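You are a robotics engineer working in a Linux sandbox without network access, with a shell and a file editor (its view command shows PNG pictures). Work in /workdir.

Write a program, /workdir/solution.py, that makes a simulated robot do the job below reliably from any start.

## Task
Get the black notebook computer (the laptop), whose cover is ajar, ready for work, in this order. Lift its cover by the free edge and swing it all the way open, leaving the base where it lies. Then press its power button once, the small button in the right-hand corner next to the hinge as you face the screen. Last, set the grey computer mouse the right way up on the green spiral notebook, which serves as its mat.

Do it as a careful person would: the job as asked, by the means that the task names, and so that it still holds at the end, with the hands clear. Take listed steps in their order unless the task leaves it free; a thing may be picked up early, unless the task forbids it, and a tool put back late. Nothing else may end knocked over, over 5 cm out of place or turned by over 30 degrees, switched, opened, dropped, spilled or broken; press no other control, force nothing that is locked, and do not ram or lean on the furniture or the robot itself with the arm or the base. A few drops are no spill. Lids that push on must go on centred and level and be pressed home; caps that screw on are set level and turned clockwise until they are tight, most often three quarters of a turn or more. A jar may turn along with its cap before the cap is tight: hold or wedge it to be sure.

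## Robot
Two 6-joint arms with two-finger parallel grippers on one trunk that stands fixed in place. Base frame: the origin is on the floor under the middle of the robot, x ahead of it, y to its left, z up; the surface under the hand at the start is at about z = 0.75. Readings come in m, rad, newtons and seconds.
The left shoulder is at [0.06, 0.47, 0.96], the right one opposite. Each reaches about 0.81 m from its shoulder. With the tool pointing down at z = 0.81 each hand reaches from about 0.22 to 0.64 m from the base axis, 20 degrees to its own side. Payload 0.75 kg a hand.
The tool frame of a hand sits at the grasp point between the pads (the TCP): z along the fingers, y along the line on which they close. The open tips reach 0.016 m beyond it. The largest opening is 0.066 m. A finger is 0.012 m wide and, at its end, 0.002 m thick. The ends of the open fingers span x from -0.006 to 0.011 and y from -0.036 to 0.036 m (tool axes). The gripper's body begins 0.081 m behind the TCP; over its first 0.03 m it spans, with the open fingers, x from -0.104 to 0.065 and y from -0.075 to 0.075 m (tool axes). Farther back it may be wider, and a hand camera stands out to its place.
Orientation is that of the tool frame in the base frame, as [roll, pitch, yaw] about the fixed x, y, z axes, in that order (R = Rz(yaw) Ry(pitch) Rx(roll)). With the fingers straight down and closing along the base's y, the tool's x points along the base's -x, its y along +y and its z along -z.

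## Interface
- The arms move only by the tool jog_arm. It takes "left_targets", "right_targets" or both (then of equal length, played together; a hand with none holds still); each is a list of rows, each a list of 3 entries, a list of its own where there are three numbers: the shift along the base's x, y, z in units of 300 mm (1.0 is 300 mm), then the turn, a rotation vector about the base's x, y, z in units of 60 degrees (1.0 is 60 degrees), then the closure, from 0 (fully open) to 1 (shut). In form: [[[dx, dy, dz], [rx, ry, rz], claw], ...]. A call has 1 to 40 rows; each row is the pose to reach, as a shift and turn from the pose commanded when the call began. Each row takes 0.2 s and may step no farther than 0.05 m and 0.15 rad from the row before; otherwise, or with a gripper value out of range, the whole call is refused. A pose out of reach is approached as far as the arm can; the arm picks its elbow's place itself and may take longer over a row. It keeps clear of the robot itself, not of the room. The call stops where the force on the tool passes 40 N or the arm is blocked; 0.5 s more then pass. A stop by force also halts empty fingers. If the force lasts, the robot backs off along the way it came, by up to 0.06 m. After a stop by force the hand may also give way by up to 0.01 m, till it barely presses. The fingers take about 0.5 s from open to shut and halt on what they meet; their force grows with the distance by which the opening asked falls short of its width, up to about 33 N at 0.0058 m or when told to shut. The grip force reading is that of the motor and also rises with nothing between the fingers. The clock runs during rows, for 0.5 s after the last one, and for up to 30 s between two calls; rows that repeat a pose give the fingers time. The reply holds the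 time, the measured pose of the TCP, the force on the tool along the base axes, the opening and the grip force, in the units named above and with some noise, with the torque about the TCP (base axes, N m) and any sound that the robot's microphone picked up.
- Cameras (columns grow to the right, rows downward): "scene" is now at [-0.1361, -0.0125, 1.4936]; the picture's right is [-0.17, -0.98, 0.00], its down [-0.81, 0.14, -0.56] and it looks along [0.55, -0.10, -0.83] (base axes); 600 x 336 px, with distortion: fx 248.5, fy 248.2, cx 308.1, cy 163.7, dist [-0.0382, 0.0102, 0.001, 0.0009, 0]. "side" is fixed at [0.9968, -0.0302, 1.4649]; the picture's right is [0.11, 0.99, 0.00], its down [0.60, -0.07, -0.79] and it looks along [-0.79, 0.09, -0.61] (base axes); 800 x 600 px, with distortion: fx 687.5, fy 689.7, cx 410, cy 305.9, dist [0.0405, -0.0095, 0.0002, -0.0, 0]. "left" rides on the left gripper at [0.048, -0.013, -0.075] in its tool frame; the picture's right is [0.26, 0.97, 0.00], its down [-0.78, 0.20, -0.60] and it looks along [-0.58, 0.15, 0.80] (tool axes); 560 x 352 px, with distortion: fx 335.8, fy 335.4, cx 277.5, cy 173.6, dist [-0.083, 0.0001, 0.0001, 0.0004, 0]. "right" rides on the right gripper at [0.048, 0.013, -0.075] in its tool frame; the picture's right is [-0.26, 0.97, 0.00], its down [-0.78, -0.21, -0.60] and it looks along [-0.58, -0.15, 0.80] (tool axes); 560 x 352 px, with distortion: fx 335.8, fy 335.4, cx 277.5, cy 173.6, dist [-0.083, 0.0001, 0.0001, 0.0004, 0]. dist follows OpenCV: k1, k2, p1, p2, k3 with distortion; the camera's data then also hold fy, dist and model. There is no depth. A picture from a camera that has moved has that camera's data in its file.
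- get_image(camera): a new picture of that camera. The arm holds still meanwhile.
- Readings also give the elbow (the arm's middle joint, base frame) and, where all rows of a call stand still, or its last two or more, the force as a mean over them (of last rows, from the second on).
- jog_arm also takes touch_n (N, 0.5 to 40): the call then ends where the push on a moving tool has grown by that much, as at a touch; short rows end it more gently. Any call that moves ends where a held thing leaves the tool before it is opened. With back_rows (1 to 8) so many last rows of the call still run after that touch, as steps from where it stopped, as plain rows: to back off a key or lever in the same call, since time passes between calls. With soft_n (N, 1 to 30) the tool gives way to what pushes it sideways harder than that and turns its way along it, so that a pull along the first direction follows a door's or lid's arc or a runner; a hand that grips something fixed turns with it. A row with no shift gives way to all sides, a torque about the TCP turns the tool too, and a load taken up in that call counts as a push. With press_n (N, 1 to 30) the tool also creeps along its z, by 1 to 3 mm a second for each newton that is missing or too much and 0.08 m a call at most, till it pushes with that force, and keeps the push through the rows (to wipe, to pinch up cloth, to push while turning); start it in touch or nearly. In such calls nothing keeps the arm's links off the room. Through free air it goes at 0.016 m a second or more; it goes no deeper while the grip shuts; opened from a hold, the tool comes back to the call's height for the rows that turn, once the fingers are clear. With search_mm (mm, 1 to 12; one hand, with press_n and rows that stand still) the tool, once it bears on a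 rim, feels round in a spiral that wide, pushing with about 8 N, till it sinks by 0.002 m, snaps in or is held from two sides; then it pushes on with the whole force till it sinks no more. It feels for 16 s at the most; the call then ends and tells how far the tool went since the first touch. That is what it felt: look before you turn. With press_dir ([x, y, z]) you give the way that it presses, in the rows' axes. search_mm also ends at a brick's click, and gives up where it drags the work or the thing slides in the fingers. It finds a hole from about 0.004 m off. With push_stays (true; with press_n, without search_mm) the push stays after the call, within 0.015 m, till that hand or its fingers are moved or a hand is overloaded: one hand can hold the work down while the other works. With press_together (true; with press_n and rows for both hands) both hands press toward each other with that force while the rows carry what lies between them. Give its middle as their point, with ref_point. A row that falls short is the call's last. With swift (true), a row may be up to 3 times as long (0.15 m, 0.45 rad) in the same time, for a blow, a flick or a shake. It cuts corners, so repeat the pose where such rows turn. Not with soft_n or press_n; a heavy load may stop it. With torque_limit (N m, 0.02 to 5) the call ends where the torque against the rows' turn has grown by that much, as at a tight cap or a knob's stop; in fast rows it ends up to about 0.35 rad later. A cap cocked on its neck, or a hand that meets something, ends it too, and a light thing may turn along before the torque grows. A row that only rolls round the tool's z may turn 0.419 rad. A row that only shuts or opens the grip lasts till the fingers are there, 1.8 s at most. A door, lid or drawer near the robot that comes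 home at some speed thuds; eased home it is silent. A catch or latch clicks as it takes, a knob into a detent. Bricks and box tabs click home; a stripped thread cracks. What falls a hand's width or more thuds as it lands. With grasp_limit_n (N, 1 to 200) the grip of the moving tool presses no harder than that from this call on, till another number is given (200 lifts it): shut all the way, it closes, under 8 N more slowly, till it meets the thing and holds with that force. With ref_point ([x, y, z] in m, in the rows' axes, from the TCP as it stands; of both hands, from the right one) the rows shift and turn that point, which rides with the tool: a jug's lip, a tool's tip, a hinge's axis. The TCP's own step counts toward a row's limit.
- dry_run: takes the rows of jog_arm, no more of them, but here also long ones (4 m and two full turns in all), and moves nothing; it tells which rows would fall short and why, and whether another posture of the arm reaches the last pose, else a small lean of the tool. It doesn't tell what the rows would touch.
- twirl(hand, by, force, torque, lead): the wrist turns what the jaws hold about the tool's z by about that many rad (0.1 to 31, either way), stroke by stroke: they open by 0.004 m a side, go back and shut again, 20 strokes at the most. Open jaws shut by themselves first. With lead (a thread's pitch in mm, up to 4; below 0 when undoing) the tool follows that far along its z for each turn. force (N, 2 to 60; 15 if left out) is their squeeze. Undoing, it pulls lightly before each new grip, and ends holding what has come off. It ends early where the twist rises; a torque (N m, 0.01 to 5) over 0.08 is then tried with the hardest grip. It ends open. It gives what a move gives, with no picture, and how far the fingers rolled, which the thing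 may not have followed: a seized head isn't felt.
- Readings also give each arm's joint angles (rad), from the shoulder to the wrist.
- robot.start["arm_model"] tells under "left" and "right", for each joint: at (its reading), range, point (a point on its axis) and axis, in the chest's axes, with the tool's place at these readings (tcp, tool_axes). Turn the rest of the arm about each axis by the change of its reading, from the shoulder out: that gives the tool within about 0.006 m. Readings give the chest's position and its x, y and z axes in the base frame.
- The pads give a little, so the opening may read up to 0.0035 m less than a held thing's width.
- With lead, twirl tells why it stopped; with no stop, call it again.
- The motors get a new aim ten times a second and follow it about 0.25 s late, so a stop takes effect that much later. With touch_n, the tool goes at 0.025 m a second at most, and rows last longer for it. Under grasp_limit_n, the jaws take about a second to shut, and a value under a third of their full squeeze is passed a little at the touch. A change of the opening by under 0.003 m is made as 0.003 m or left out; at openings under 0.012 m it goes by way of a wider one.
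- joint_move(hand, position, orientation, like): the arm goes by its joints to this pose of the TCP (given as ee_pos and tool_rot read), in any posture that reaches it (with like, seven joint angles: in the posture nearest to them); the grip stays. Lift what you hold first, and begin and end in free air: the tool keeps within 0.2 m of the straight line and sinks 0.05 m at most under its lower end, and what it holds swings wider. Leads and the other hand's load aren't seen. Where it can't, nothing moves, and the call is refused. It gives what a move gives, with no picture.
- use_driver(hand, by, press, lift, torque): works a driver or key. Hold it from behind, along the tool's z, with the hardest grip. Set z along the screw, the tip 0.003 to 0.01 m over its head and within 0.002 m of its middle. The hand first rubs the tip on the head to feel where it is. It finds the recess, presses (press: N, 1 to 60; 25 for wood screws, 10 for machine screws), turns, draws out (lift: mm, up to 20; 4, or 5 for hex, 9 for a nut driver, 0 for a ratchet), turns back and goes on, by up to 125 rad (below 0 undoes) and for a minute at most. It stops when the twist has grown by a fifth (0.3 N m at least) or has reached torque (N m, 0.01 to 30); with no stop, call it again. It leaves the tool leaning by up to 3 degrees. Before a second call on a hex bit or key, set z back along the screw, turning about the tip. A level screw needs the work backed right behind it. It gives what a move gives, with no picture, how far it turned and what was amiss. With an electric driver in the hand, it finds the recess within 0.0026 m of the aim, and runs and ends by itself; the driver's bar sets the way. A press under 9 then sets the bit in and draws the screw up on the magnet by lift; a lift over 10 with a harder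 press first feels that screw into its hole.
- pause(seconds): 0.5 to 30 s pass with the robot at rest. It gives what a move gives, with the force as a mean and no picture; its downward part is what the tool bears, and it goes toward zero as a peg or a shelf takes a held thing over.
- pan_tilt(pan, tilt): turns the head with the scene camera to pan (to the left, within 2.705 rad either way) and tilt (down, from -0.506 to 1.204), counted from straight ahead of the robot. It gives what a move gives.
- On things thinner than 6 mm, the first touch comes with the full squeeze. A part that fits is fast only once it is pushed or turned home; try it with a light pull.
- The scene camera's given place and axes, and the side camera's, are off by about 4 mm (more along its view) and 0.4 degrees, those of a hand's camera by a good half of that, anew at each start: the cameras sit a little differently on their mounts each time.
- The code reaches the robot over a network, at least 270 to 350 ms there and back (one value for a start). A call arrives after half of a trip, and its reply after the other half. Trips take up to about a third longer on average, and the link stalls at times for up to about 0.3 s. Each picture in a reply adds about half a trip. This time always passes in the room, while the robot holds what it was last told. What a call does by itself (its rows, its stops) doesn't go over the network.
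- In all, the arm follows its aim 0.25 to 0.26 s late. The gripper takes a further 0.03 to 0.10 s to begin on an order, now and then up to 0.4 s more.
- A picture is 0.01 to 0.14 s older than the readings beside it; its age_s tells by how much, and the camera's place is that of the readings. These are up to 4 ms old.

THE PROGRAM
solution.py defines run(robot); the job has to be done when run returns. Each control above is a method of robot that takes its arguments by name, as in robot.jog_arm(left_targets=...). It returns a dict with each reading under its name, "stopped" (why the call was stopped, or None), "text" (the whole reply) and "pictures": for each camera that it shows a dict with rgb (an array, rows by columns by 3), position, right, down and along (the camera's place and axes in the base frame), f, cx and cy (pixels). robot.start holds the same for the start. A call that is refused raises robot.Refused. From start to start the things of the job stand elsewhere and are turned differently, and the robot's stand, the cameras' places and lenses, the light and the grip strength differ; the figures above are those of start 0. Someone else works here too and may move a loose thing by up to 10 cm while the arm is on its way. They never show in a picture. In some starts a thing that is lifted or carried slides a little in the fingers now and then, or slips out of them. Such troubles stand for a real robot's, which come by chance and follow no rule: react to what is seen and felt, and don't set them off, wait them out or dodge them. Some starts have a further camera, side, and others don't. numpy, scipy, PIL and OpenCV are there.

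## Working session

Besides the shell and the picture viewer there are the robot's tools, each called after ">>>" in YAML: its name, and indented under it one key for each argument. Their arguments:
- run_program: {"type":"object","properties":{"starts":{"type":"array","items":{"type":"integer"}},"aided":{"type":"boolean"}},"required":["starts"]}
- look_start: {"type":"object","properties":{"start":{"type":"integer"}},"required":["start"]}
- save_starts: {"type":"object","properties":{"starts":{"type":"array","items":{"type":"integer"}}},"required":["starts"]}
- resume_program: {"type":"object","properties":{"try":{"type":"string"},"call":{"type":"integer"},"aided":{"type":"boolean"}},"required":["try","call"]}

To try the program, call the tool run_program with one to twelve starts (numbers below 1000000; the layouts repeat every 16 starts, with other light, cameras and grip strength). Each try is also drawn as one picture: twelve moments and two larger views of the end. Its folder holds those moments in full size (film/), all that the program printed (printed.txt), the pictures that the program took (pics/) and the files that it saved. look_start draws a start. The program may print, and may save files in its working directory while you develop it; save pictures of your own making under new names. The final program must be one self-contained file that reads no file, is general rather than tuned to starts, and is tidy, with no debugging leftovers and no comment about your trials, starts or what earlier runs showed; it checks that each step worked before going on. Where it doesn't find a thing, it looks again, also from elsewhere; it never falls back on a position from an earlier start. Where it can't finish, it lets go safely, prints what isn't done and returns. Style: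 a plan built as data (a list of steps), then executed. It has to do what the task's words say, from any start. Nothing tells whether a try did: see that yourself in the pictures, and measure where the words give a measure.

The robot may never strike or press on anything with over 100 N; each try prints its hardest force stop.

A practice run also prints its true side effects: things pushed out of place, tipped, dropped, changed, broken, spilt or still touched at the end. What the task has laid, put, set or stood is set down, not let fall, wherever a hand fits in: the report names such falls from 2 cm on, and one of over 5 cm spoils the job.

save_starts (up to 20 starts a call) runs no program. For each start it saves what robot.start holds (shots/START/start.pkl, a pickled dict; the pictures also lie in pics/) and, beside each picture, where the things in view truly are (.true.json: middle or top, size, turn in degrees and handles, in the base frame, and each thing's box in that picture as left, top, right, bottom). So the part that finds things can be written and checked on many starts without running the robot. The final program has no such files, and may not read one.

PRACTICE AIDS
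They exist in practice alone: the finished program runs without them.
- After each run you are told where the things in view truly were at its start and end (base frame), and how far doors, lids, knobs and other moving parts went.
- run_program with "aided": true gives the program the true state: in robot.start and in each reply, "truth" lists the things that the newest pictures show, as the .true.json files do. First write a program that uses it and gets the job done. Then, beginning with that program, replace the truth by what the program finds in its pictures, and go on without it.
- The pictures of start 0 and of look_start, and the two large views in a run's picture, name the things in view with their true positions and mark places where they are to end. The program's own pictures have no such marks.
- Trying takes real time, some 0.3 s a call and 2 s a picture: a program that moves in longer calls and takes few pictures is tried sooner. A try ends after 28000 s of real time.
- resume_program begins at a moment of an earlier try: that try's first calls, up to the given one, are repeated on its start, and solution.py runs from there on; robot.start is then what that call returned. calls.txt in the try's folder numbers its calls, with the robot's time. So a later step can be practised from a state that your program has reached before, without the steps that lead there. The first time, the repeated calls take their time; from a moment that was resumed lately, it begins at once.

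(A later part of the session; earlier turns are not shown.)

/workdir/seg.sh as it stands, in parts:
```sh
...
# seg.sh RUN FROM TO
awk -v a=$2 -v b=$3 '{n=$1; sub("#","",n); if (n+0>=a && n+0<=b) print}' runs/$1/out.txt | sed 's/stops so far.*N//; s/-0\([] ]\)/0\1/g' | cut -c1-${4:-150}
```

```bash
cd /workdir && cat head.py
```

```text
"""Open the laptop, press its power button once and set the mouse on the green notebook."""
import itertools
from collections import namedtuple
from contextlib import suppress
from copy import copy

import cv2
import numpy as np
from scipy.ndimage import map_coordinates
from scipy.optimize import least_squares, minimize
from scipy.spatial.transform import Rotation

# Lengths are in metres, forces in newtons and angles in degrees; joint postures are in radians.
X, Y, Z = np.eye(3)
TABLE = 0.75

# The robot.
OPEN = 0.066
FINGERTIPS = np.array([0.0035, 0.0, 0.0165])  # between the fingers' ends, in tool axes
FINGER = np.array([(5, 33, 0), (-5, 33, 0), (-20, 33, -85), (25, 33, -65), (25, 57, -65)]) / 1000  # from there
STIFFNESS = 2500.0  # of a folded arm
FRICTION = 7.0  # the upward force that a freely sinking hand reads
WRIST_RANGE = 170.0
JOINT_SPREAD = np.radians([1, 0.7, 0, 0.7, 2.5, 2.5, 2.5])  # how far the joints may be off their readings
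LOOK_POSTURES = dict(
    left=[[0.5, 0.6, 0, 1.0, 0.9, 2.0, 0.3], [1.1, 0.3, 0, 1.6, 0.5, 0.4, 2.4],
          [1.4, 0.5, 0, 1.2, -0.5, 1.3, 1.8], [1.2, 0.2, 0, 1.9, -1.2, 0.7, -0.4]],
    right=[[0.3, 0.1, 0, 2.1, 0.9, 1.5, -0.4], [0.3, 0.1, 0, 2.0, 1.3, 0.7, 2.0],
           [1.1, 0.2, 0, 1.6, -0.1, 1.1, 0.5], [1.3, -0.2, 0, 2.3, -1.1, 1.2, -1.5]])
HOOK_POSTURE = [1.4, 0.7, 0, 1.4, -1.1, 0.8, 0.4]
SIDE_HOLD_POSTURE = [0, 0.5, 0, 2.4, 1.2, 1.1, -2.6]
TOP_HOLD_POSTURE = [0.5, 0.5, 0, 2.0, 0.4, 0.4, -2.4]
BUTTON_POSTURE = [0.6, 0.4, 0, 1.8, -0.3, 0.7, -2.3]
HEAD_POSTURES = [(0.7, 1.2), (-0.9, 1.2), (-0.1, 0.65), (0.0, 0.95)]  # the head stays in the last
HEAD_OFFSET = 0.005 * Z  # of the head's camera, whichever way it looks
MOUNT_SPREAD = np.r_[0.004, 0.004, 0.01, np.radians([0.4, 0.4, 0.4])]  # how far that camera may sit askew
OWN_PLATE = np.array([(0.186, y / 10, 0.833) for y in range(-4, 5)] + [(0, 0.4, 0.833), (0, -0.4, 0.833)])

# The things. The laptop's frame has its origin in the middle of the hinge; x points away from the user.
HINGE_HEIGHT = 0.022
BASE_FRONT = -0.2405
HALF_WIDTH = 0.1775
COVER_LENGTH = 0.243
HALF_OPEN = 49.0
FULLY_OPEN = 105.0
BUTTON_CORNER = np.array([-0.023, -0.157, -0.004])
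NOTEBOOK_SIZE = np.array([0.21, 0.155, 0.013])
CARRY_HEIGHT = 0.031


class Trouble(Exception):
    """A step has not worked."""
def note(*a): pass  #DEV


# ---------------------------------------------------------------- geometry

Pose = namedtuple("Pose", "pos rot")


def shifted(pose, offset):
    return Pose(pose.pos + offset, pose.rot)


def turn(axis, degrees):
    return Rotation.from_euler(axis, degrees, degrees=True).as_matrix()


def pointing(down, heading, roll=0.0):
    """Tool axes with the fingers dipped by down along heading; at no roll the camera is underneath."""
    return turn("z", heading) @ turn("y", 90 + down) @ turn("z", roll)


def unit(vectors):
    return vectors / (np.linalg.norm(vectors, axis=-1, keepdims=True) + 1e-12)


def folded(degrees, period=180):
    return (degrees + period / 2) % period - period / 2


def grid(*axes):
    return np.array(list(itertools.product(*axes)), float)


def climb(score, start, steps):
    """The local maximum of score near start, and its value."""
    steps = np.asarray(steps, float)
    simplex = np.vstack([np.zeros(len(steps)), np.eye(len(steps))])
    best = minimize(lambda v: -score(start + v * steps), simplex[0], method="Nelder-Mead",
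                    options=dict(initial_simplex=simplex, xatol=0.02, fatol=np.inf))
    return start + best.x * steps, -best.fun


def best_of(scored, count):
    return sorted(scored, key=lambda entry: -entry[1])[:count]


class ArmModel:
    """An arm's chain of joints."""

    def __init__(self, model, chest):
        self.joints, self.axes = np.array(model["at"]), np.array(model["axis"])
        self.points = np.add(model["point"], chest)
        self.end = Pose(np.add(model["tcp"], chest), np.transpose(model["tool_axes"]))

    def tool(self, joints):
        pose, turns = self.end, Rotation.from_rotvec(self.axes * (joints - self.joints)[:, None]).as_matrix()
        for point, rot in zip(self.points[::-1], turns[::-1]):
            pose = Pose(point + rot @ (pose.pos - point), rot @ pose.rot)
        return pose

    def corrected(self, pos, rot, joints, error):
        """The true pose of a part of the hand if the joints are off their readings by error."""
        read, true = self.tool(joints), self.tool(joints + error)
        twist = true.rot @ read.rot.T
        return Pose(true.pos + twist @ (pos - read.pos), twist @ rot)


class Place:
    """Where a thing lies and how it is turned about the vertical."""

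    def __init__(self, origin, yaw):
        self.origin, self.yaw, self.axes = np.array(origin, float), yaw, turn("z", yaw)

    def at(self, local):
        return self.origin + np.asarray(local, float) @ self.axes.T

    def local(self, points):
        return (points - self.origin) @ self.axes

    def distance(self, other):
        return np.linalg.norm(self.origin - other.origin)


class Laptop(Place):
    BASE = grid((BASE_FRONT, 0.001), (-HALF_WIDTH, HALF_WIDTH), (-HINGE_HEIGHT, -0.001))
    COVER = grid((-0.238, 0.001), (-HALF_WIDTH, HALF_WIDTH), (-0.002, 0.005))

    def __init__(self, x, y, yaw, angle):
        super().__init__([x, y, TABLE + HINGE_HEIGHT], yaw)
        self.angle = angle

    def solids(self):
        return [self.at(self.BASE), self.at(self.COVER @ turn("y", self.angle).T)]

    def outline(self, eye):
        """Points on the edges past which eye sees neither base nor cover, and the step from each to the next."""
        ends = [(corner, corner ^ bit) for corner in range(8) for bit in (1, 2, 4)]
        edges = np.array([np.linspace(box[a], box[b], 60) for box in self.solids() for a, b in ends])
        points, steps = edges.reshape(-1, 3), np.gradient(edges, axis=1).reshape(-1, 3)
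        for box in self.solids():
            rays = points - eye + 0.0001 * unit(np.cross(points - eye, steps))
            to_cube = np.linalg.inv(box[[4, 2, 1]] - box[0])
            crossings = ((box[[0, 7]] - eye) @ to_cube)[:, None] / (rays @ to_cube)
            misses = crossings.min(0).max(-1) > crossings.max(0).min(-1)
            points, steps = points[misses], steps[misses]
        return points, steps


class Notebook(Place):
    BLOCK = grid((-0.5, 0.5), (-0.5, 0.5), (-0.5, 0)) * NOTEBOOK_SIZE

    def __init__(self, x, y, yaw):
        super().__init__([x, y, TABLE + NOTEBOOK_SIZE[2]], yaw)

    def solids(self):
        return [self.at(self.BLOCK)]

    def margin(self, points):
        """How far the outermost of the points lies inside the notebook's outline."""
        return (NOTEBOOK_SIZE / 2 - np.abs(self.local(points)))[..., :2].min()


def mouse_shell(along, around):
    """Points on the mouse: along runs from -1 (rear) to 1 (nose), around is the angle from its ridge."""
    width = (1 - np.abs(along) ** 4.2) ** 0.54 * np.polyval([4.1, 9.4, 2.4, -6.2, 30.2], along)
    height = (1 - np.abs(along) ** 2.15) ** 0.555 * (27.1 - 5.4 * along)
    side, up = np.sin(around), np.cos(around)
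    radius = (np.abs(side) ** 2.8 + np.abs(up) ** 2.8) ** (-1 / 2.8)
    shell = 56 * along, width * radius * side, 10.3 + np.where(up > 0, height, np.minimum(height, 10.3)) * radius * up
    return np.stack(np.broadcast_arrays(*shell), -1) / 1000


SHELL = mouse_shell(np.sin(np.linspace(-1.55, 1.55, 40))[:, None], np.linspace(-2.6, 2.6, 50))
SHELL_NORMALS = unit(np.cross(*np.gradient(SHELL, axis=(0, 1))))
CROSS_SEAM = mouse_shell(0.099, np.linspace(-1, 1, 31))
MIDDLE_SEAM = mouse_shell(np.r_[0.12:0.32:8j, 0.73:0.89:5j], 0.0)
WHEEL_SLOT = mouse_shell(np.linspace(0.34, 0.7, 8), 0.0)
SLOT_NORMALS = np.repeat([Y, -Y, -X, X], [8, 8, 3, 3], axis=0)
SLOT_EDGES = np.vstack([WHEEL_SLOT + 0.0046 * Y, WHEEL_SLOT - 0.0046 * Y,
                        *(WHEEL_SLOT[end] + np.outer([-0.003, 0, 0.003], Y) for end in (0, -1))])
PLAIN_SHELL = mouse_shell(*np.vstack([grid(np.r_[-0.7:-0.05:6j], np.r_[-0.6:0.6:5j]),
                                      grid(np.r_[0.2:0.7:6j], (-0.6, 0.6))]).T)


# ---------------------------------------------------------------- seeing

class View:
    """One picture with its camera's model."""

    def __init__(self, picture):
        self.rgb = np.asarray(picture["rgb"], np.float32)
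        self.position = np.array(picture["position"], float)
        u, _, v = np.linalg.svd(np.array([picture[k] for k in ("right", "down", "along")], float).T)
        self.axes = u @ v
        self.focal = np.array([picture["f"], picture.get("fy", picture["f"])])
        self.centre = np.array([picture["cx"], picture["cy"]])
        self.distortion = picture.get("dist", [0.0] * 5)

    def placed(self, position, axes):
        view = copy(self)
        view.position, view.axes = position, axes
        return view

    def remounted(self, error):
        """The same picture from a camera that is shifted and turned, in its own axes, by error."""
        twist = Rotation.from_rotvec(error[3:]).as_matrix()
        return self.placed(self.position + self.axes @ error[:3], self.axes @ twist)

    def project(self, points):
        q = (points - self.position) @ self.axes
        x, y = (np.clip(q[..., k] / np.maximum(q[..., 2], 1e-3), -1.5, 1.5) for k in (0, 1))
        k1, k2, p1, p2, k3 = self.distortion
        r = x * x + y * y
        gain = 1 + r * (k1 + r * (k2 + r * k3)) + 2 * p1 * y + 2 * p2 * x
        return np.stack([x * gain + p2 * r, y * gain + p1 * r], -1) * self.focal + self.centre

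    def shows(self, uv):
        return ((uv > 1) & (uv < np.array(self.rgb.shape[1::-1]) - 2)).all(-1)

    def from_above(self, centre, reach, cell):
        """The level plane round centre as a square map, and the place of each of its cells."""
        offsets = np.arange(reach, -reach, -cell)
        places = np.dstack(np.meshgrid(offsets, offsets, [0.0], indexing="ij")) + centre
        return cv2.remap(self.rgb, self.project(places).astype(np.float32), None, cv2.INTER_LINEAR), places

    def log_grey(self, sigma):
        return blur(np.log(self.rgb.mean(2) + 15), sigma)

    def white(self):
        """The colour of the bare table."""
        colours = self.rgb[::4, ::4].reshape(-1, 3)
        return np.median(colours[colours.sum(1) >= np.percentile(colours.sum(1), 80)], axis=0)

    def coverage(self, weights, zoom):
        """A function that sums the weights over all that some convex solids cover in the picture."""
        weights = cv2.resize(weights, None, fx=zoom, fy=zoom) / zoom ** 2

        def total(solids):
            hulls = [cv2.convexHull(np.int32(((self.project(s) + 0.5) * zoom - 0.5) * 16)) for s in solids]
            corners = np.clip(np.vstack(hulls)[:, 0] // 16, 0, np.array(weights.shape[::-1]) - 1)
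            low, high = corners.min(0), corners.max(0) + 2
            patch = weights[low[1]:high[1], low[0]:high[0]]
            mask = np.zeros(patch.shape, np.uint8)
            for hull in hulls:
                cv2.fillConvexPoly(mask, np.int32(hull - 16 * low), 1, shift=4)
            return cv2.mean(patch, mask)[0] * cv2.countNonZero(mask)

        return total


def blur(image, sigma):
    return cv2.GaussianBlur(np.float32(image), (0, 0), sigma)


def sample(image, uv):
    return map_coordinates(image, [uv[..., 1], uv[..., 0]], order=1, mode="nearest")


def ramp(values, low, high):
    return np.clip((values - low) / (high - low), 0, 1)


def saturate(values, half):
    return values / (np.abs(values) + half)


def find_laptop(view, last=None):
    """Fit base and cover to the black outline on the white table; the last sighting settles a close call."""
    red, _, blue = np.moveaxis(view.rgb / view.white(), 2, 0)
    light = ramp(red, 0.18, 0.75) * ramp(blue - red, 0.4, 0.2)  # the lit screen counts as dark

    def fit(sigma, zoom):
        weights = cv2.Laplacian(blur(light, sigma), cv2.CV_32F) * sigma - 0.04 * np.float32(light)
        total = view.coverage(cv2.fillPoly(weights, [np.int32(view.project(OWN_PLATE))], 0), zoom)
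        return lambda v: total(Laptop(*v).solids()) * (1 - 0.08 * ramp(distance(v), 0, 0.03))

    def distance(v):
        return np.linalg.norm(v[:2] - last.origin[:2]) if last else 0.0

    rough, fine = fit(2.5, 1), fit(0.9, 6)
    found = []
    for angle in (20, 50, 75, 100):
        start = max(grid(np.arange(0.38, 0.67, 0.02), np.arange(-0.3, 0.21, 0.02), [0], [angle]), key=rough)
        start = climb(rough, start, [0.01, 0.01, 4, 8])[0]
        found.append(climb(fine, start, [0.003, 0.003, 1, 2]))
    # Seen edge on, a steeper cover looks much like a farther hinge.
    trials = best_of(found, 1)[0][0] + grid(np.arange(-0.06, 0.03, 0.005), [0], [0], np.arange(-6, 12, 0.5))
    best, score = climb(fine, max(trials, key=fine), [0.002, 0.002, 0.7, 1.5])
    note('laptop', best * [1000, 1000, 1, 1], round(score / view.focal[0], 3))  #DEV
    return Laptop(*best) if score > 0.15 * view.focal[0] else None


def mount_error(sightings):
    """How the head's camera sits, from pairs of a view and where it puts one point; misfits are left out."""
    def misfit(v, pairs):
        point = pairs[0][1] + [v[6], v[7], 0]
        gaps = [view.remounted(v[:6] * MOUNT_SPREAD).project(point) - view.project(seen) for view, seen in pairs]
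        return np.r_[v[:6], np.ravel(gaps) / 0.25]

    for count in range(len(sightings), 0, -1):
        fits = [least_squares(misfit, np.zeros(8), args=[pairs]) for pairs in itertools.combinations(sightings, count)]
        best = min(fits, key=lambda fit: fit.cost)
        if best.cost < 15:
            note('mount', count, best.x[:6], round(best.cost, 1))  #DEV
            return best.x[:6] * MOUNT_SPREAD
    return None


def outline_match(view, hand, laptop, sigma):
    """A function that rates poses of a hand's camera by how well they put the laptop's outline on the picture's."""
    free = np.ones(view.rgb.shape[:2], np.float32)
    for side in (-1, 1):
        finger = (FINGERTIPS + FINGER * [1, side, 1]) @ hand.rot.T + hand.pos
        cv2.fillConvexPoly(free, cv2.convexHull(np.int32(view.project(finger))), 0)
    free = cv2.erode(free, np.ones((25, 25)))
    light = blur(ramp(view.rgb[..., 1] / view.white()[1], 0.18, 0.75) * free, sigma) / (blur(free, sigma) + 0.001)
    outline, steps = laptop.outline(view.position)
    outward = (view.project(outline + steps) - view.project(outline))[:, ::-1] * [-1, 1]

    def match(camera):
        uv = view.placed(*camera).project(outline)
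        step = sample(light, uv + sigma * unit(outward)) - sample(light, uv - sigma * unit(outward))
        return (step * np.linalg.norm(outward, axis=-1) * sample(free, uv) * view.shows(uv)).sum() / view.focal[0]

    return match


def joint_error(model, sightings, laptop):
    """How far an arm's joints are off their readings, from pairs of its hand's view of the laptop and the readings."""
    def rating(sigma):
        matches = [outline_match(view, model.tool(joints), laptop, sigma) for view, joints in sightings]
        return lambda v: sum(match(model.corrected(view.position, view.axes, joints, v * JOINT_SPREAD))
                             for match, (view, joints) in zip(matches, sightings)) - 0.005 * v @ v

    best = np.zeros(len(JOINT_SPREAD))
    for sigma in (30, 12, 5, 2.5):
        best, score = climb(rating(sigma), best, np.full_like(best, sigma / 20))
    note('joints', np.degrees(best * JOINT_SPREAD), round(score, 2))  #DEV
    return best * JOINT_SPREAD if score > 1.0 else None


def screen_is_lit(view, laptop):
    screen = laptop.at(grid(np.r_[-0.19:-0.05:8j], np.r_[-0.12:0.12:12j], [0]) @ turn("y", laptop.angle).T)
    colours = view.rgb / view.white()
    note('blue', round(float(np.median(sample(colours[..., 2] - colours[..., 0], view.project(screen)))), 2))  #DEV
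    return np.median(sample(colours[..., 2] - colours[..., 0], view.project(screen))) > 0.15


def find_notebook(view):
    """Fit the notebook to the largest green patch; dark parts of the picture may hide some of it."""
    def greenness(rgb):
        rgb = blur(rgb, 0.7) / view.white()
        return ramp((rgb[..., 1] - rgb[..., [0, 2]].max(-1)) / (rgb[..., 1] + 0.15), 0.1, 0.25)

    top, places = view.from_above([0.45, 0.0, TABLE], 0.65, 0.005)
    green = greenness(top) * (places[..., 0] < 0.75)
    patch = blur(green, 10)
    if patch.max() < 0.25:
        return None
    middle = places[np.unravel_index(patch.argmax(), patch.shape)]
    weights = greenness(view.rgb) - 0.5 * ramp(view.rgb[..., 2] / view.white()[2], 0.45, 0.7)
    total = view.coverage(np.float32(weights), 2)

    def fit(v):
        return total(Notebook(*v).solids())

    found = [climb(fit, np.array([middle[0], middle[1], yaw]), [0.015, 0.015, 8]) for yaw in (-45, 0, 45, 90)]
    note('notebook', best_of(found, 1)[0][0] * [1000, 1000, 1], round(best_of(found, 1)[0][1]))  #DEV
    return Notebook(*best_of(found, 1)[0][0])


def dark_spots(view, centre, reach):
    """Places near centre that look like a mouse's wheel: dark, on an even grey."""
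    cell = 0.002
    top, places = view.from_above([centre[0], centre[1], TABLE + 0.036], reach, cell)
    level = blur(np.log(top.min(2) + 15), 1.8)
    ring = [np.roll(level, np.int32(np.round(7 * turn("z", a)[0, :2])), (0, 1)) for a in range(0, 360, 30)]
    low, high = np.sort(ring, axis=0)[[4, 10]]
    in_reach = view.shows(view.project(places)) & (places[..., 0] < 0.68)
    depth = (low - level - (high - low)) * in_reach * (low > np.log(0.25 * view.white().min() + 15))
    peaks = (depth > 0.04) & (depth == cv2.dilate(depth, np.ones((9, 9))))
    return places[peaks][np.argsort(-depth[peaks])[:16]]


def mouse_likeness(view, pixels_per_mm, sigma):
    """A function that rates poses (x, y, z, yaw) by outline, wheel slot, seams and even grey."""
    close_up = ramp(pixels_per_mm, 0.4, 1.0)
    image = view.log_grey(sigma)
    shade = -np.log((blur(view.rgb, sigma) / view.white()).min(2) + 0.05)

    def likeness(pose, shifts=np.zeros(3)):
        mouse = Place(pose[:3], pose[3])

        def pixels(points):
            return view.project(mouse.at(points) + shifts[..., None, :])

        def across(points, normals, span):
            uv = pixels(points)
            step = unit(view.project(mouse.at(points + 1e-4 * normals)) - view.project(mouse.at(points))) * span * sigma
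            return sample(image, np.array([uv - step, uv, uv + step])) * view.shows(uv)

        def seam(points, normal):
            before, on, after = across(points, normal, 2.5)
            return saturate((before + after) / 2 - on, 0.1 / sigma).mean(-1)

        grazing = 0.1 - np.abs((unit(mouse.local(view.position) - SHELL) * SHELL_NORMALS).sum(-1))
        inner, _, outer = across(SHELL[grazing > 0], SHELL_NORMALS[grazing > 0], 1.5)
        outline = np.average(saturate(np.abs(outer - inner), 0.1), -1, grazing[grazing > 0])
        inner, _, outer = across(SLOT_EDGES, SLOT_NORMALS, 1.5)
        slot = saturate(outer - inner, 0.3).mean(-1)
        seams = (seam(CROSS_SEAM, X) + 0.5 * seam(MIDDLE_SEAM, Y)) * close_up
        body = sample(shade, pixels(PLAIN_SHELL))
        flaws = 2 * body.std(-1) + np.interp(body.mean(-1), [0.1, 0.25, 0.8, 1.4], [0.5 - 0.5 * close_up, 0, 0, 1.5])
        afloat = (pose[2] - TABLE - 0.006) / 0.04 / min(pixels_per_mm, 1)
        globals()['TERMS'] = np.round([outline, slot, seams, flaws, body.mean()], 2) if globals().get('DBG') else 0  #DEV
        return 2 * outline + 1.5 * slot + seams - flaws - afloat ** 2

    return likeness


def find_mouse(view, centre, reach, least=1.2):
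    """The grey mouse within reach of centre; its x axis points at its nose."""
    pixels_per_mm = view.focal[0] / np.linalg.norm(view.position - centre) / 1000
    rough = mouse_likeness(view, pixels_per_mm, 0.4 + 1.1 * pixels_per_mm)
    fine = mouse_likeness(view, pixels_per_mm, 0.5 + 0.3 * pixels_per_mm)
    starts = []
    for spot, yaw in itertools.product(dark_spots(view, centre, reach), range(0, 360, 10)):
        shifts = Place(np.zeros(3), yaw).at(grid(np.r_[-8:8:9j], (-2, 0, 2), [0]) / 1000 - WHEEL_SLOT.mean(0))
        pose = np.r_[spot + shifts[0], yaw]
        scores = rough(pose, shifts - shifts[0])
        starts.append((np.r_[spot + shifts[scores.argmax()], yaw], scores.max()))
    found = [climb(rough, start, [0.002, 0.002, 0.004, 4]) for start, _ in best_of(starts, 10)]
    found = [climb(fine, start, [0.001, 0.001, 0.002, 1.5]) for start, _ in best_of(found, 4)]
    for pose, score in best_of(found, 1):
        globals().update(FOUND=found, FINE=fine, SCORE=score)  #DEV
        note('mouse', pose * [1000, 1000, 1000, 1], round(score, 2))  #DEV
        if score > least:
            return Place(pose[:3], pose[3])
    return None


def find_button(view, guess, reach):
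    """The place of the power symbol within reach of guess."""
    cell = 0.0004
    top, places = view.from_above(guess, reach + 25 * cell, cell)
    chequer = np.indices(top.shape[:2], np.float32).sum(0) % 2  # a wholly blank patch would match anything
    grey = blur(top.mean(2), 0.7) + chequer
    found = []
    for scale in (0.88, 1.0, 1.14):
        down, right = np.mgrid[-25:26, -25:26] * cell * 1000 / scale
        radius = np.hypot(down, right)
        symbol = (np.abs(radius - 1.95) < 0.45) | ((np.abs(right) < 0.45) & (np.abs(down - 1.6) < 1.5))
        match = cv2.matchTemplate(grey, blur(0.25 * (radius < 4.5) + symbol, 1.2), cv2.TM_CCOEFF_NORMED)
        row, column = np.unravel_index(match.argmax(), match.shape)
        found.append((places[row + 25, column + 25], match.max()))
    place, score = best_of(found, 1)[0]
    note('button', place * 1000, round(float(score), 2))  #DEV
    return place if score > 0.7 else None


def find_fingertips(view, hand):
    """Where a hand's camera sees the point between the ends of its open fingers, in tool axes."""
    edges = []
    for side in (-OPEN / 2, OPEN / 2):
        a, b = np.array([0.005, side, 0]), np.array([-0.005, side, 0])
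        edges += [(a, b), (a, a + [0.0058, 0, -0.02]), (b, b + [-0.002, 0, -0.011])]
    model = np.array([a + (b - a) * np.linspace(0.1, 0.9, 12)[:, None] for a, b in edges])
    image = view.log_grey(1.3)

    def score(tips):
        uv = view.project((model + tips[..., None, None, :]) @ hand.rot.T + hand.pos)
        across = 1.5 * unit(uv[..., -1:, ::-1] - uv[..., :1, ::-1]) * [1, -1]
        step = sample(image, uv + across) - sample(image, uv - across)
        return np.sqrt(np.abs(step.reshape(*step.shape[:-1], 3, 4).mean(-1))).mean((-1, -2))

    trials = FINGERTIPS + grid(np.r_[-5.6:5.6:17j], np.r_[-5.6:5.6:17j], range(-7, 8)) / 1000
    return climb(score, trials[score(trials).argmax()], [0.0004] * 3)[0]
```

```bash
cd /workdir && ls runs | tail -20 && cut -c1-170 runs/039_start2020/out.txt | sed 's/stops so far.*N//' | sed -n '25,140p'
```

```text
034_start166
035_start1001
035_start125
035_start166
035_start9
036_start1001
036_start125
036_start162
036_start164
037_start1001
037_start2002
037_start2004
037_start2012
037_start2013
037_start2014
038_start2004
038_start2020
038_start2036
039_start2004
039_start2020
   #32 joints [0 0.7 -0 -1.1 -0.7 0.9 -0.1] 2.88
   #33 laptop [546.2 -127.7 0.2 20.3] 0.341 ERR [3.2 2.3 0.2 0.3]
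   #33 ===== lift the cover by its free edge 0
   #34 laptop [545.6 -127.7 0 20.5] 0.339 ERR [2.6 2.3 0 0.5]
35 r enter [365 -386 892] e [1 -2 -1] 1 lag [1 -0 0] F [3 -0 5] w 66 | lid 20.0 [0 0 0] -0.0
36 r enter [365 -386 890] e [0 0 -3] 0 lag [1 -0 3] F [-2 1 2] w 16 | lid 20.0 [0 0 0] -0.0
37 r enter [364 -355 801] e [-1 -0 2] 0 lag [2 1 0] F [-4 -0 6] w 16 | lid 20.0 [0 0 0] -0.0
38 r enter [365 -295 798] e [-0 0 -3] 0 lag [2 2 3] F [3 -3 1] w 16 | lid 20.0 [0 0 0] -0.0
39 r bear_down [360 -293 795] e [3 1 3] 1 lag [-1 1 0] F [4 -1 4] w 16 | lid 20.0 [0 0 0] -0.0
40 r bear_down [356 -294 788] e [-1 0 -0] 0 lag [-0 0 1] F [4 0 4] w 16 | lid 20.0 [0 0 0] -0.0
41 r bear_down [354 -294 784] e [-2 1 1] 0 lag [2 -1 -1] F [-9 -1 12] w 16 | lid 20.0 [0 0 0] -0.0
42 r bear_down [357 -294 783] e [0 1 5] 1 lag [2 -2 -6] F [-10 -0 21] w 14 | lid 19.9 [0 0 0] -0.0
43 r bear_down [358 -293 783] e [1 1 3] 1 lag [1 -2 -9] F [-12 -1 27] w 14 | lid 19.9 [0 0 0] -0.0
   #44 laptop [545.2 -127.4 0.1 20.8] 0.302 ERR [2.2 2.6 0.1 0.9]
45 l enter [302 -94 935] e [2 9 -7] 4 lag [-1 -6 11] F [-4 19 1] w 66 | lid 19.9 [0 0 0] -0.0 R [358 -293 783] [-12 -2 28]
46 l enter [301 -106 899] e [1 -3 6] 1 lag [-1 -2 5] F [1 -3 5] w 66 | lid 19.9 [0 0 0] -0.0 R [358 -293 783] [-12 -1 27]
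47 l enter [300 -104 874] e [0 -1 2] 0 lag [-1 -2 3] F [1 -4 5] w 66 | lid 19.9 [0 0 0] -0.0 R [358 -293 783] [-11 -1 27]
48 l enter [336 -99 857] e [-4 4 -6] 1 lag [3 -6 9] F [-6 18 5] w 66 | lid 19.8 [0 0 0] -0.0 R [358 -293 783] [-11 -1 27]
49 l lift_cove [354 -96 866] e [-4 7 -37] 2 lag [4 -7 37] F [-2 1 -8] w 66 | lid 19.8 [0 0 0] -0.0 R [358 -293 783] [-12 -1 27]
50 l lift_cove [340 -96 860] e [4 7 -38] 1 lag [-4 -7 38] F [12 -25 -14] w 13 | lid 21.7 [1 0 0] -0.0 R [358 -293 783] [-11 -1 27]
   #50 felt 22.1
51 l lift_cove [357 -95 873] e [-4 8 -37] 1 lag [4 -8 37] F [-2 2 -7] w 66 | lid 21.7 [1 0 0] -0.0 R [358 -293 783] [-11 -1 26]
52 l lift_cove [338 -98 873] e [-1 4 -32] 1 lag [1 -4 32] F [8 -20 -8] w 14 | lid 24.0 [1 0 0] -0.0 R [359 -293 783] [-10 -3 25]
   #52 felt 24.7
53 l lift_cove [362 -97 885] e [-3 6 -34] 1 lag [3 -6 34] F [-2 4 -7] w 66 | lid 24.0 [1 0 0] -0.0 R [359 -293 783] [-11 -1 26]
54 l lift_cove [344 -99 882] e [-0 4 -35] 0 lag [0 -4 35] F [8 -21 -9] w 14 | lid 26.5 [2 -1 0] -0.0 R [359 -293 783] [-10 -2 26]
   #54 felt 27.2
55 l lift_cove [367 -98 898] e [-3 5 -31] 0 lag [3 -5 31] F [-3 6 -5] w 66 | lid 26.5 [2 -1 0] -0.0 R [359 -293 783] [-10 -1 25]
56 l lift_cove [352 -99 894] e [1 3 -35] 0 lag [-1 -3 35] F [8 -20 -9] w 14 | lid 30.0 [2 -1 0] -0.0 R [359 -293 783] [-10 -2 26]
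   #56 felt 30.7
57 l lift_cove [375 -98 910] e [-2 5 -32] 0 lag [2 -5 32] F [-3 6 -5] w 66 | lid 29.9 [2 -1 0] -0.0 R [359 -293 783] [-10 -2 26]
58 l lift_cove [359 -100 903] e [-0 3 -39] 0 lag [0 -3 39] F [8 -22 -9] w 15 | lid 32.9 [2 -1 0] -0.0 R [359 -293 783] [-9 -2 26]
   #58 felt 33.4
59 l lift_cove [380 -98 920] e [-4 5 -31] 0 lag [4 -5 31] F [-4 8 -6] w 66 | lid 32.9 [2 -1 0] -0.0 R [359 -293 783] [-9 -1 26]
60 l lift_cove [365 -99 912] e [0 4 -38] 0 lag [-0 -4 38] F [9 -22 -8] w 15 | lid 35.6 [3 -1 0] -0.6 R [359 -293 783] [-9 -2 25]
   #60 felt 36.1
61 l lift_cove [383 -99 931] e [-7 3 -30] 0 lag [7 -3 30] F [-9 18 -4] w 66 | lid 35.6 [3 -1 0] -0.6 R [359 -293 783] [-9 -1 24]
62 l lift_cove [372 -101 923] e [1 2 -35] 0 lag [-1 -2 35] F [8 -20 -7] w 14 | lid 38.5 [5 -3 0] -0.6 R [360 -293 783] [-8 -2 24]
   #62 felt 39.2
63 l lift_cove [391 -100 941] e [-7 2 -30] 0 lag [7 -2 30] F [-8 15 -6] w 66 | lid 38.5 [5 -3 0] -0.6 R [360 -293 783] [-7 -1 25]
64 l lift_cove [379 -102 931] e [-0 1 -36] 1 lag [0 -1 36] F [5 -12 -9] w 14 | lid 40.8 [7 -5 0] -1.1 R [361 -293 783] [-7 -2 24]
   #64 felt 41.9
65 l lift_cove [400 -100 946] e [-5 3 -32] 0 lag [5 -3 32] F [-5 10 -5] w 66 | lid 40.8 [7 -5 0] -1.1 R [361 -293 783] [-7 -2 24]
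66 l lift_cove [386 -101 937] e [1 2 -37] 0 lag [-1 -2 37] F [5 -11 -7] w 14 | lid 43.0 [9 -7 0] -1.7 R [361 -293 783] [-6 -1 24]
   #66 felt 44.4
67 l lift_cove [404 -100 956] e [-8 2 -29] 1 lag [8 -2 29] F [-12 21 -7] w 66 | lid 43.0 [9 -7 0] -1.7 R [361 -293 783] [-6 -0 24]
68 l lift_cove [393 -100 942] e [1 3 -38] 1 lag [-1 -3 38] F [1 -0 -8] w 14 | lid 44.9 [12 -10 0] -2.9 R [362 -293 783] [-5 -1 23]
   #68 felt 46.6
69 l lift_cove [413 -101 961] e [-6 2 -28] 1 lag [5 -2 29] F [-11 18 -5] w 66 | lid 44.9 [12 -10 0] -2.9 R [362 -293 783] [-5 -1 23]
70 l lift_cove [402 -102 952] e [2 1 -35] 1 lag [-2 -1 35] F [6 -13 -6] w 14 | lid 47.0 [15 -13 0] -4.0 R [362 -294 783] [-5 -1 23]
   #70 felt 49.9
71 l lift_cove [418 -104 973] e [-11 -1 -25] 1 lag [11 1 25] F [-19 33 -7] w 66 | lid 47.0 [15 -14 0] -4.0 R [362 -294 783] [-5 -2 23]
72 l lift_cove [408 -103 959] e [1 -0 -33] 1 lag [-1 0 33] F [12 -25 -2] w 14 | lid 48.7 [20 -19 0] -5.2 R [363 -294 783] [-4 -2 22]
   #72 felt 52.4
73 l lift_cove [427 -104 980] e [-10 -1 -23] 1 lag [10 1 24] F [-19 32 -7] w 66 | lid 48.7 [20 -19 0] -5.2 R [363 -294 783] [-4 -1 21]
74 l lift_cove [417 -103 966] e [1 -1 -33] 1 lag [-1 0 33] F [10 -20 -3] w 14 | lid 50.3 [23 -23 0] -6.9 R [364 -294 783] [-3 -1 22]
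   #74 felt 55.1
75 l lift_cove [416 -102 954] e [-1 1 -22] 1 lag [1 -1 22] F [8 -19 3] w 66 | lid 50.3 [23 -23 0] -6.9 R [364 -294 783] [-3 -1 22]
76 l reach [421 -103 964] e [-1 0 -11] 1 lag [2 -1 33] F [-2 6 -6] w 66 | lid 50.3 [23 -23 0] -6.9 R [364 -294 783] [-4 -1 21]
77 l reach [384 -106 998] e [5 -4 1] 0 lag [-3 3 31] F [11 -25 0] w 66 | lid 50.3 [23 -23 0] -6.9 R [364 -294 783] [-3 -1 23]
78 l reach [378 -101 1012] e [-1 2 -5] 1 lag [-2 1 36] F [3 -3 -6] w 66 | lid 50.3 [23 -23 0] -6.9 R [364 -294 783] [-3 -1 23]
79 l reach [377 -104 1082] e [-1 -1 15] 1 lag [-1 2 20] F [-8 20 -10] w 66 | lid 50.3 [23 -23 0] -6.9 R [364 -294 783] [-3 -1 22]
80 l reach [377 -104 1069] e [-1 -1 2] 1 lag [0 3 18] F [7 -20 7] w 66 | lid 50.3 [23 -23 0] -6.9 R [364 -294 783] [-3 -1 22]
81 l withdraw [302 468 1076] e [2 -2 -4] 2 lag [-4 1 4] F [12 -0 6] w 66 | lid 50.3 [23 -23 0] -6.9 R [364 -294 783] [-3 -1 22]
82 r reach [355 -297 784] e [-9 -2 -17] 2 lag [4 1 7] F [8 -1 -6] w 16 | lid 50.3 [23 -23 0] -6.9
83 r reach [359 -296 795] e [-5 -1 -5] 2 lag [10 2 13] F [-4 -1 -7] w 16 | lid 50.3 [23 -23 0] -6.9
84 r reach [367 -353 802] e [3 2 4] 1 lag [7 -1 9] F [-4 2 -6] w 16 | lid 50.3 [23 -23 0] -6.9
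85 r reach [367 -386 890] e [2 -1 -3] 0 lag [5 -0 12] F [-3 2 -8] w 16 | lid 50.3 [23 -23 0] -6.9
86 r withdraw [302 -472 1073] e [2 -2 -7] 2 lag [-0 -0 10] F [1 -2 -9] w 16 | lid 50.3 [23 -23 0] -6.9
87 r withdraw [302 -473 1074] e [0 -1 1] 0 lag [-0 1 9] F [-0 -0 -0] w 66 | lid 50.3 [23 -23 0] -6.9
   #88 laptop [571.9 -151.7 -6.5 49.7] 0.341 ERR [5.9 1.3 0.4 -0.6]
   #89 laptop [571.9 -151.6 -6.5 49.7] 0.37 ERR [5.9 1.4 0.4 -0.6]
   #89 ===== swing the cover all the way open 0
   #90 laptop [571.9 -151.6 -6.5 49.6] 0.369 ERR [5.9 1.4 0.4 -0.7]
91 r enter [313 -143 1042] e [2 -4 -6] 2 lag [1 5 6] F [-8 -9 -5] w 66 | lid 50.3 [23 -23 0] -6.9
92 r enter [313 -141 1042] e [-0 1 0] 0 lag [1 3 6] F [-8 -9 -4] w 0 | lid 50.3 [23 -23 0] -6.9
93 r enter [335 -3 864] e [-2 -3 -4] 0 lag [2 7 8] F [-8 -13 3] w 0 | lid 50.3 [23 -23 0] -6.9
94 r enter [386 12 816] e [-2 3 -1] 0 lag [3 4 8] F [-12 -15 2] w 0 | lid 50.3 [23 -23 0] -6.9
95 r enter [385 8 802] e [2 3 5] 0 lag [1 0 3] F [2 4 6] w 0 | lid 50.3 [23 -23 0] -6.9
96 r swing_cov [387 13 781] e [3 5 -21] 2 lag [-2 -4 24] F [-5 -7 20] w 0 | lid 50.2 [24 -22 0] -6.9
97 r swing_cov [388 13 781] e [9 -0 -0] 1 lag [-11 -4 24] F [6 2 20] w 0 | lid 50.2 [24 -22 0] -7.4
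98 l enter [406 24 1048] e [-0 5 -1] 4 lag [-1 -1 4] F [-2 3 1] w 66 | lid 50.2 [24 -22 0] -7.4 R [388 13 781] [7 2 20]
99 l enter [406 17 1000] e [-0 -2 2] 0 lag [-0 0 3] F [3 -0 4] w 66 | lid 50.2 [24 -22 0] -7.4 R [388 13 781] [6 2 20]
100 l enter [406 19 980] e [-1 -0 2] 0 lag [1 0 2] F [2 -1 2] w 66 | lid 50.2 [24 -22 0] -7.4 R [388 13 781] [7 2 20]
101 l enter [448 18 953] e [-3 4 -7] 1 lag [4 -3 9] F [-10 8 4] w 66 | lid 50.2 [24 -22 0] -7.4 R [388 13 781] [7 2 21]
102 l swing_cov [475 4 966] e [-13 -6 -24] 4 lag [17 3 33] F [-30 20 -8] w 66 | lid 50.2 [27 -27 0] -8.6 R [394 12 781] [8 2 17]
   #102 felt 51.0
103 l swing_cov [489 3 980] e [-3 -6 -12] 2 lag [20 9 46] F [-28 14 -13] w 66 | lid 55.4 [28 -27 0] -8.6 R [395 13 781] [3 -5 22]
   #103 felt 56.5
104 l swing_cov [510 4 1006] e [-0 -4 3] 1 lag [20 12 42] F [-31 16 -12] w 66 | lid 64.0 [29 -27 0] -8.6 R [395 13 781] [2 -7 22]
   #104 felt 64.9
105 l swing_cov [534 0 1018] e [-4 -4 3] 1 lag [24 17 40] F [-35 15 -12] w 66 | lid 71.6 [29 -27 0] -8.6 R [395 13 781] [1 -6 23]
   #105 felt 72.2
106 l swing_cov [563 -4 1027] e [-1 -5 4] 1 lag [25 22 36] F [-13 9 -5] w 66 | lid 80.3 [29 -27 0] -8.6 R [396 14 781] [2 2 0]  stoppe
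   #106 PRINT Trying to swing the cover all the way open: stopped in row 5 (left hand): the force on the tool passed its limit at 40 N (the readings are from after the st
107 l reach [527 7 999] e [5 1 -9] 1 lag [-5 -1 8] F [19 -14 -1] w 66 | lid 80.3 [28 -25 0] -8.0 R [396 14 781] [2 3 0] 
108 l reach [472 8 1032] e [-2 -3 1] 1 lag [-3 3 6] F [16 -12 -0] w 66 | lid 80.3 [27 -23 0] -8.0 R [396 14 781] [2 3 -0] 
109 l reach [472 13 1045] e [-2 1 -6] 1 lag [-1 2 12] F [-2 1 -10] w 66 | lid 80.3 [27 -23 0] -8.0 R [396 14 781] [2 3 1] 
110 l reach [477 10 1100] e [2 -2 -1] 0 lag [-3 4 14] F [-1 1 -9] w 66 | lid 80.3 [27 -23 0] -8.0 R [396 14 781] [3 3 -0] 
111 l withdraw [301 468 1075] e [1 -2 -5] 3 lag [-4 0 5] F [12 -1 6] w 66 | lid 80.3 [27 -23 0] -8.0 R [396 14 781] [3 3 -1] 
112 r reach [392 11 781] e [4 -2 1] 1 lag [-4 2 -0] F [-3 -5 1] w 0 | lid 80.3 [27 -23 0] -8.0 
113 r reach [383 9 793] e [-5 -4 -18] 2 lag [1 5 18] F [-0 -2 -7] w 0 | lid 80.3 [26 -23 0] -8.0 
114 r reach [385 13 809] e [-2 0 -2] 1 lag [3 5 20] F [-0 0 -7] w 0 | lid 80.3 [26 -23 0] -8.0 
115 r reach [345 5 878] e [9 5 10] 1 lag [-5 0 10] F [10 14 -3] w 0 | lid 80.3 [26 -23 0] -8.0 
116 r reach [336 -1 866] e [-1 -1 -1] 0 lag [-4 1 11] F [11 16 -4] w 0 | lid 80.3 [26 -23 0] -8.0 
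117 r reach [312 -132 1056] e [1 6 8] 1 lag [-4 -5 5] F [-0 2 -7] w 0 | lid 80.3 [26 -23 0] -8.0 
118 r withdraw [306 -471 1078] e [6 -1 -2] 2 lag [-4 -2 4] F [11 1 5] w 0 | lid 80.3 [26 -23 0] -8.0 
119 r withdraw [306 -471 1078] e [-0 -0 -0] 0 lag [-4 -1 5] F [-0 -0 -2] w 66 | lid 80.3 [26 -23 0] -8.0 
   #120 laptop [574.4 -151.9 -7.7 80.1] 0.379 ERR [5.4 1.1 0.3 -0.2]
   #120 ===== swing the cover all the way open 1
   #121 laptop [574.5 -151.9 -7.7 80.1] 0.381 ERR [5.5 1.1 0.3 -0.2]
122 r enter [316 -137 1041] e [2 -4 -6] 2 lag [1 4 7] F [-9 -10 -4] w 66 | lid 80.3 [26 -23 0] -8.0 
123 r enter [316 -136 1042] e [0 1 1] 0 lag [1 4 6] F [-7 -10 -3] w 0 | lid 80.3 [26 -23 0] -8.0 
124 r enter [340 3 863] e [-2 -1 -4] 1 lag [2 6 8] F [-9 -14 2] w 0 | lid 80.3 [26 -23 0] -8.0 
125 r enter [392 14 816] e [-2 1 -1] 1 lag [4 4 9] F [-12 -13 2] w 0 | lid 80.3 [26 -23 0] -8.0 
126 r enter [392 11 803] e [4 3 6] 1 lag [0 1 3] F [3 3 4] w 0 | lid 80.3 [26 -23 0] -8.0 
```

```bash
cd /workdir && ls runs | sed 's/_start/ /' | awk '{a[$1]=a[$1]" "$2} END{for(k in a) print k, a[k]}' | sort | tail -22; for r in 028 029 030 034 035 036 037 038 039; do python3 sm.py $r 2>/dev/null | grep '##' | cut -c1-150; done
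```

```text
018  12 2 4 5
019  4
020  12 13 4 5
021  13 14 5 9
022  14
023  14
024  13 4 5 9
025  12 13 15 4 5 7
026  101 102 104 106 107 108 113 115
027  101 104 106 108 115 13 4 7
028  101 104 108 115 13 4
029  104 108 124 125 140 141
030  140 156 160 161 162 163 164 166
031  1000 1001 1002 1003 1004 1005 1006 1007
032  1001
033  1001 108 125 140 162 166
034  1001 166
035  1001 125 166 9
036  1001 125 162 164
037  1001 2002 2004 2012 2013 2014
038  2004 2020 2036
039  2004 2020
## 028_start4 end 19.8 [0 0] -0.0 Fmax 14 1 l withdraw
## 028_start13 end 20.0 [0 0] -0.0 Fmax 14 2 r withdraw
## 028_start101 end 20.0 [0 0] -0.0 Fmax 16 1 l withdraw
## 028_start104 end 20.0 [0 0] -0.0 Fmax 14 2 r withdraw
## 028_start108 end 19.9 [0 0] -0.0 Fmax 14 2 r withdraw
## 028_start115 end 20.0 [0 0] -0.0 Fmax 14 2 r withdraw
## 029_start104 lift 19 52.0 [11 -7] -2.3 F 23; swin 12 105.0 [20 -10] -5.2 F 35; end 105.0 [6 -9] -1.7 Fmax 35 68 l swing_c
## 029_start108 lift 17 56.4 [2 -2] -0.6 F 25; swin 10 105.0 [6 0] -2.3 F 31; end 105.0 [-3 0] 1.7 Fmax 31 66 l swing_c
## 029_start124 lift 17 56.4 [4 -3] -1.1 F 25; swin 11 105.0 [10 -2] -3.4 F 32; end 105.0 [-3 -3] -0.6 Fmax 32 66 l swing_c
## 029_start125 lift 21 52.5 [7 -6] -2.3 F 27; swin 16 105.0 [0 -3] -0.6 F 34; end 105.0 [-3 -3] 1.7 Fmax 34 70 l swing_c
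## 029_start140 lift 19 54.2 [8 -6] -2.3 F 23; swin 19 105.0 [-1 -3] 0.6 F 33; end 105.0 [-5 -3] 2.9 Fmax 33 68 l swing_c
## 029_start141 lift 19 54.6 [2 -1] -0.6 F 26; swin 10 105.0 [6 1] -1.7 F 29; end 105.0 [0 0] 1.7 Fmax 29 68 l swing_c
## 030_start140 lift 19 54.2 [8 -6] -1.7 F 25; swin 10 105.0 [14 -6] -4.0 F 33; end 105.0 [2 -6] -0.0 Fmax 33 66 l swing_c
## 030_start156 lift 15 57.3 [1 -2] -0.6 F 22; swin 9 105.0 [4 1] -1.7 F 26; end 105.0 [-3 0] 1.1 Fmax 28 58 r swing_c
## 030_start160 lift 17 53.7 [6 -3] -1.1 F 23; swin 12 105.0 [16 -4] -3.4 F 35; end 105.0 [-3 -3] -0.0 Fmax 35 146 l bear_d
## 030_start161 lift 21 57.6 [1 6] -0.0 F 29; swin 10 105.0 [2 6] -1.1 F 32; end 105.0 [-2 6] 1.1 Fmax 32 71 l swing_c
## 030_start162 lift 15 55.5 [1 0] -0.0 F 21; swin 10 105.0 [4 2] -1.1 F 26; end 105.0 [-1 1] 2.3 Fmax 27 138 l bear_d
## 030_start163 lift 19 54.3 [1 -1] -0.0 F 22; swin 11 105.0 [6 1] -1.7 F 33; end 105.0 [-3 1] 1.1 Fmax 33 76 l swing_c
## 030_start164 lift 19 56.6 [2 -1] -0.0 F 36; swin 11 105.0 [5 0] -1.1 F 36; end 105.0 [-1 0] 1.7 Fmax 36 73 l swing_c
## 030_start166 lift 21 56.0 [7 -4] -1.1 F 29; swin 11 105.0 [13 -4] -3.4 F 33; end 105.0 [2 -3] -0.0 Fmax 33 72 l swing_c
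## 034_start166 end 20.0 [0 0] -0.0 Fmax 17 12 l enter [
## 034_start1001 end 17.3 [0 0] -0.0 Fmax 15 1 l withdraw
## 035_start9 end 19.9 [0 0] -0.0 Fmax 22 23 r go [343
## 035_start125 end 20.0 [0 0] -0.0 Fmax 18 16 l go [181
## 035_start166 end 20.0 [0 0] -0.0 Fmax 20 23 r go [340
## 035_start1001 end 20.0 [0 0] -0.0 Fmax 21 23 r go [344
## 036_start125 lift 23 53.4 [9 -7] -2.3 F 23; end 53.4 [9 -7] -2.3 Fmax 31 42 r bear_do
## 036_start162 lift 15 56.7 [1 0] -0.0 F 21; end 56.6 [1 0] -0.0 Fmax 30 42 r bear_do
## 036_start164 lift 17 50.6 [1 0] -0.0 F 25; end 50.5 [1 0] -0.0 Fmax 29 43 r bear_do
## 036_start1001 lift 19 55.2 [6 -4] -1.1 F 23; end 55.1 [6 -4] -1.1 Fmax 27 42 r bear_do
## 037_start1001 lift 19 53.5 [8 -6] -1.7 F 23; swin 10 105.0 [12 -7] -2.9 F 34; end 105.0 [3 -7] -0.0 Fmax 34 92 l swing_c
## 037_start2002 lift 17 54.8 [8 -6] -1.7 F 22; swin 12 105.0 [19 -8] -4.6 F 34; end 105.0 [1 -7] -1.1 Fmax 34 100 l swing_
## 037_start2004 lift 28 52.2 [30 -27] -8.0 F 38; swin 5 43.4 [78 -77] -29.2 F 39; end 43.4 [78 -77] -29.2 Fmax 39 206 l swing_
## 037_start2012 lift 19 53.1 [4 -2] -0.6 F 22; swin 10 105.0 [9 -2] -2.3 F 32; end 105.0 [1 -2] 0.6 Fmax 32 92 l swing_c
## 037_start2013 lift 17 53.8 [0 0] -0.0 F 22; swin 10 105.0 [3 4] -1.1 F 31; end 105.0 [-3 2] 1.7 Fmax 31 90 l swing_c
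## 037_start2014 lift 19 52.9 [5 -4] -1.1 F 21; swin 11 105.0 [12 -5] -3.4 F 32; end 105.0 [-1 -4] -0.0 Fmax 32 92 l swing_c
## 038_start2004 lift 23 52.0 [12 -9] -2.9 F 38; swin 11 105.0 [18 -10] -4.6 F 37; end 105.0 [18 -10] -4.6 Fmax 38 47 l lift_co
## 038_start2020 lift 27 51.8 [18 -15] -4.6 F 36; swin 10 105.0 [24 -18] -6.9 F 40; end 105.0 [24 -18] -6.9 Fmax 40 81 l swing_c
## 038_start2036 lift 21 54.6 [7 -6] -1.7 F 37; swin 11 105.0 [13 -8] -4.0 F 38; end 105.0 [13 -8] -4.0 Fmax 38 73 l swing_c
## 039_start2004 lift 23 49.9 [18 -17] -5.2 F 38; swin 11 105.0 [26 -20] -8.6 F 37; end 105.0 [26 -20] -8.0 Fmax 38 68 l lift_co
## 039_start2020 lift 27 50.3 [23 -23] -6.9 F 39; swin 6 81.8 [35 -31] -11.5 F 40; end 81.8 [35 -31] -11.5 Fmax 40 105 l swing_
```

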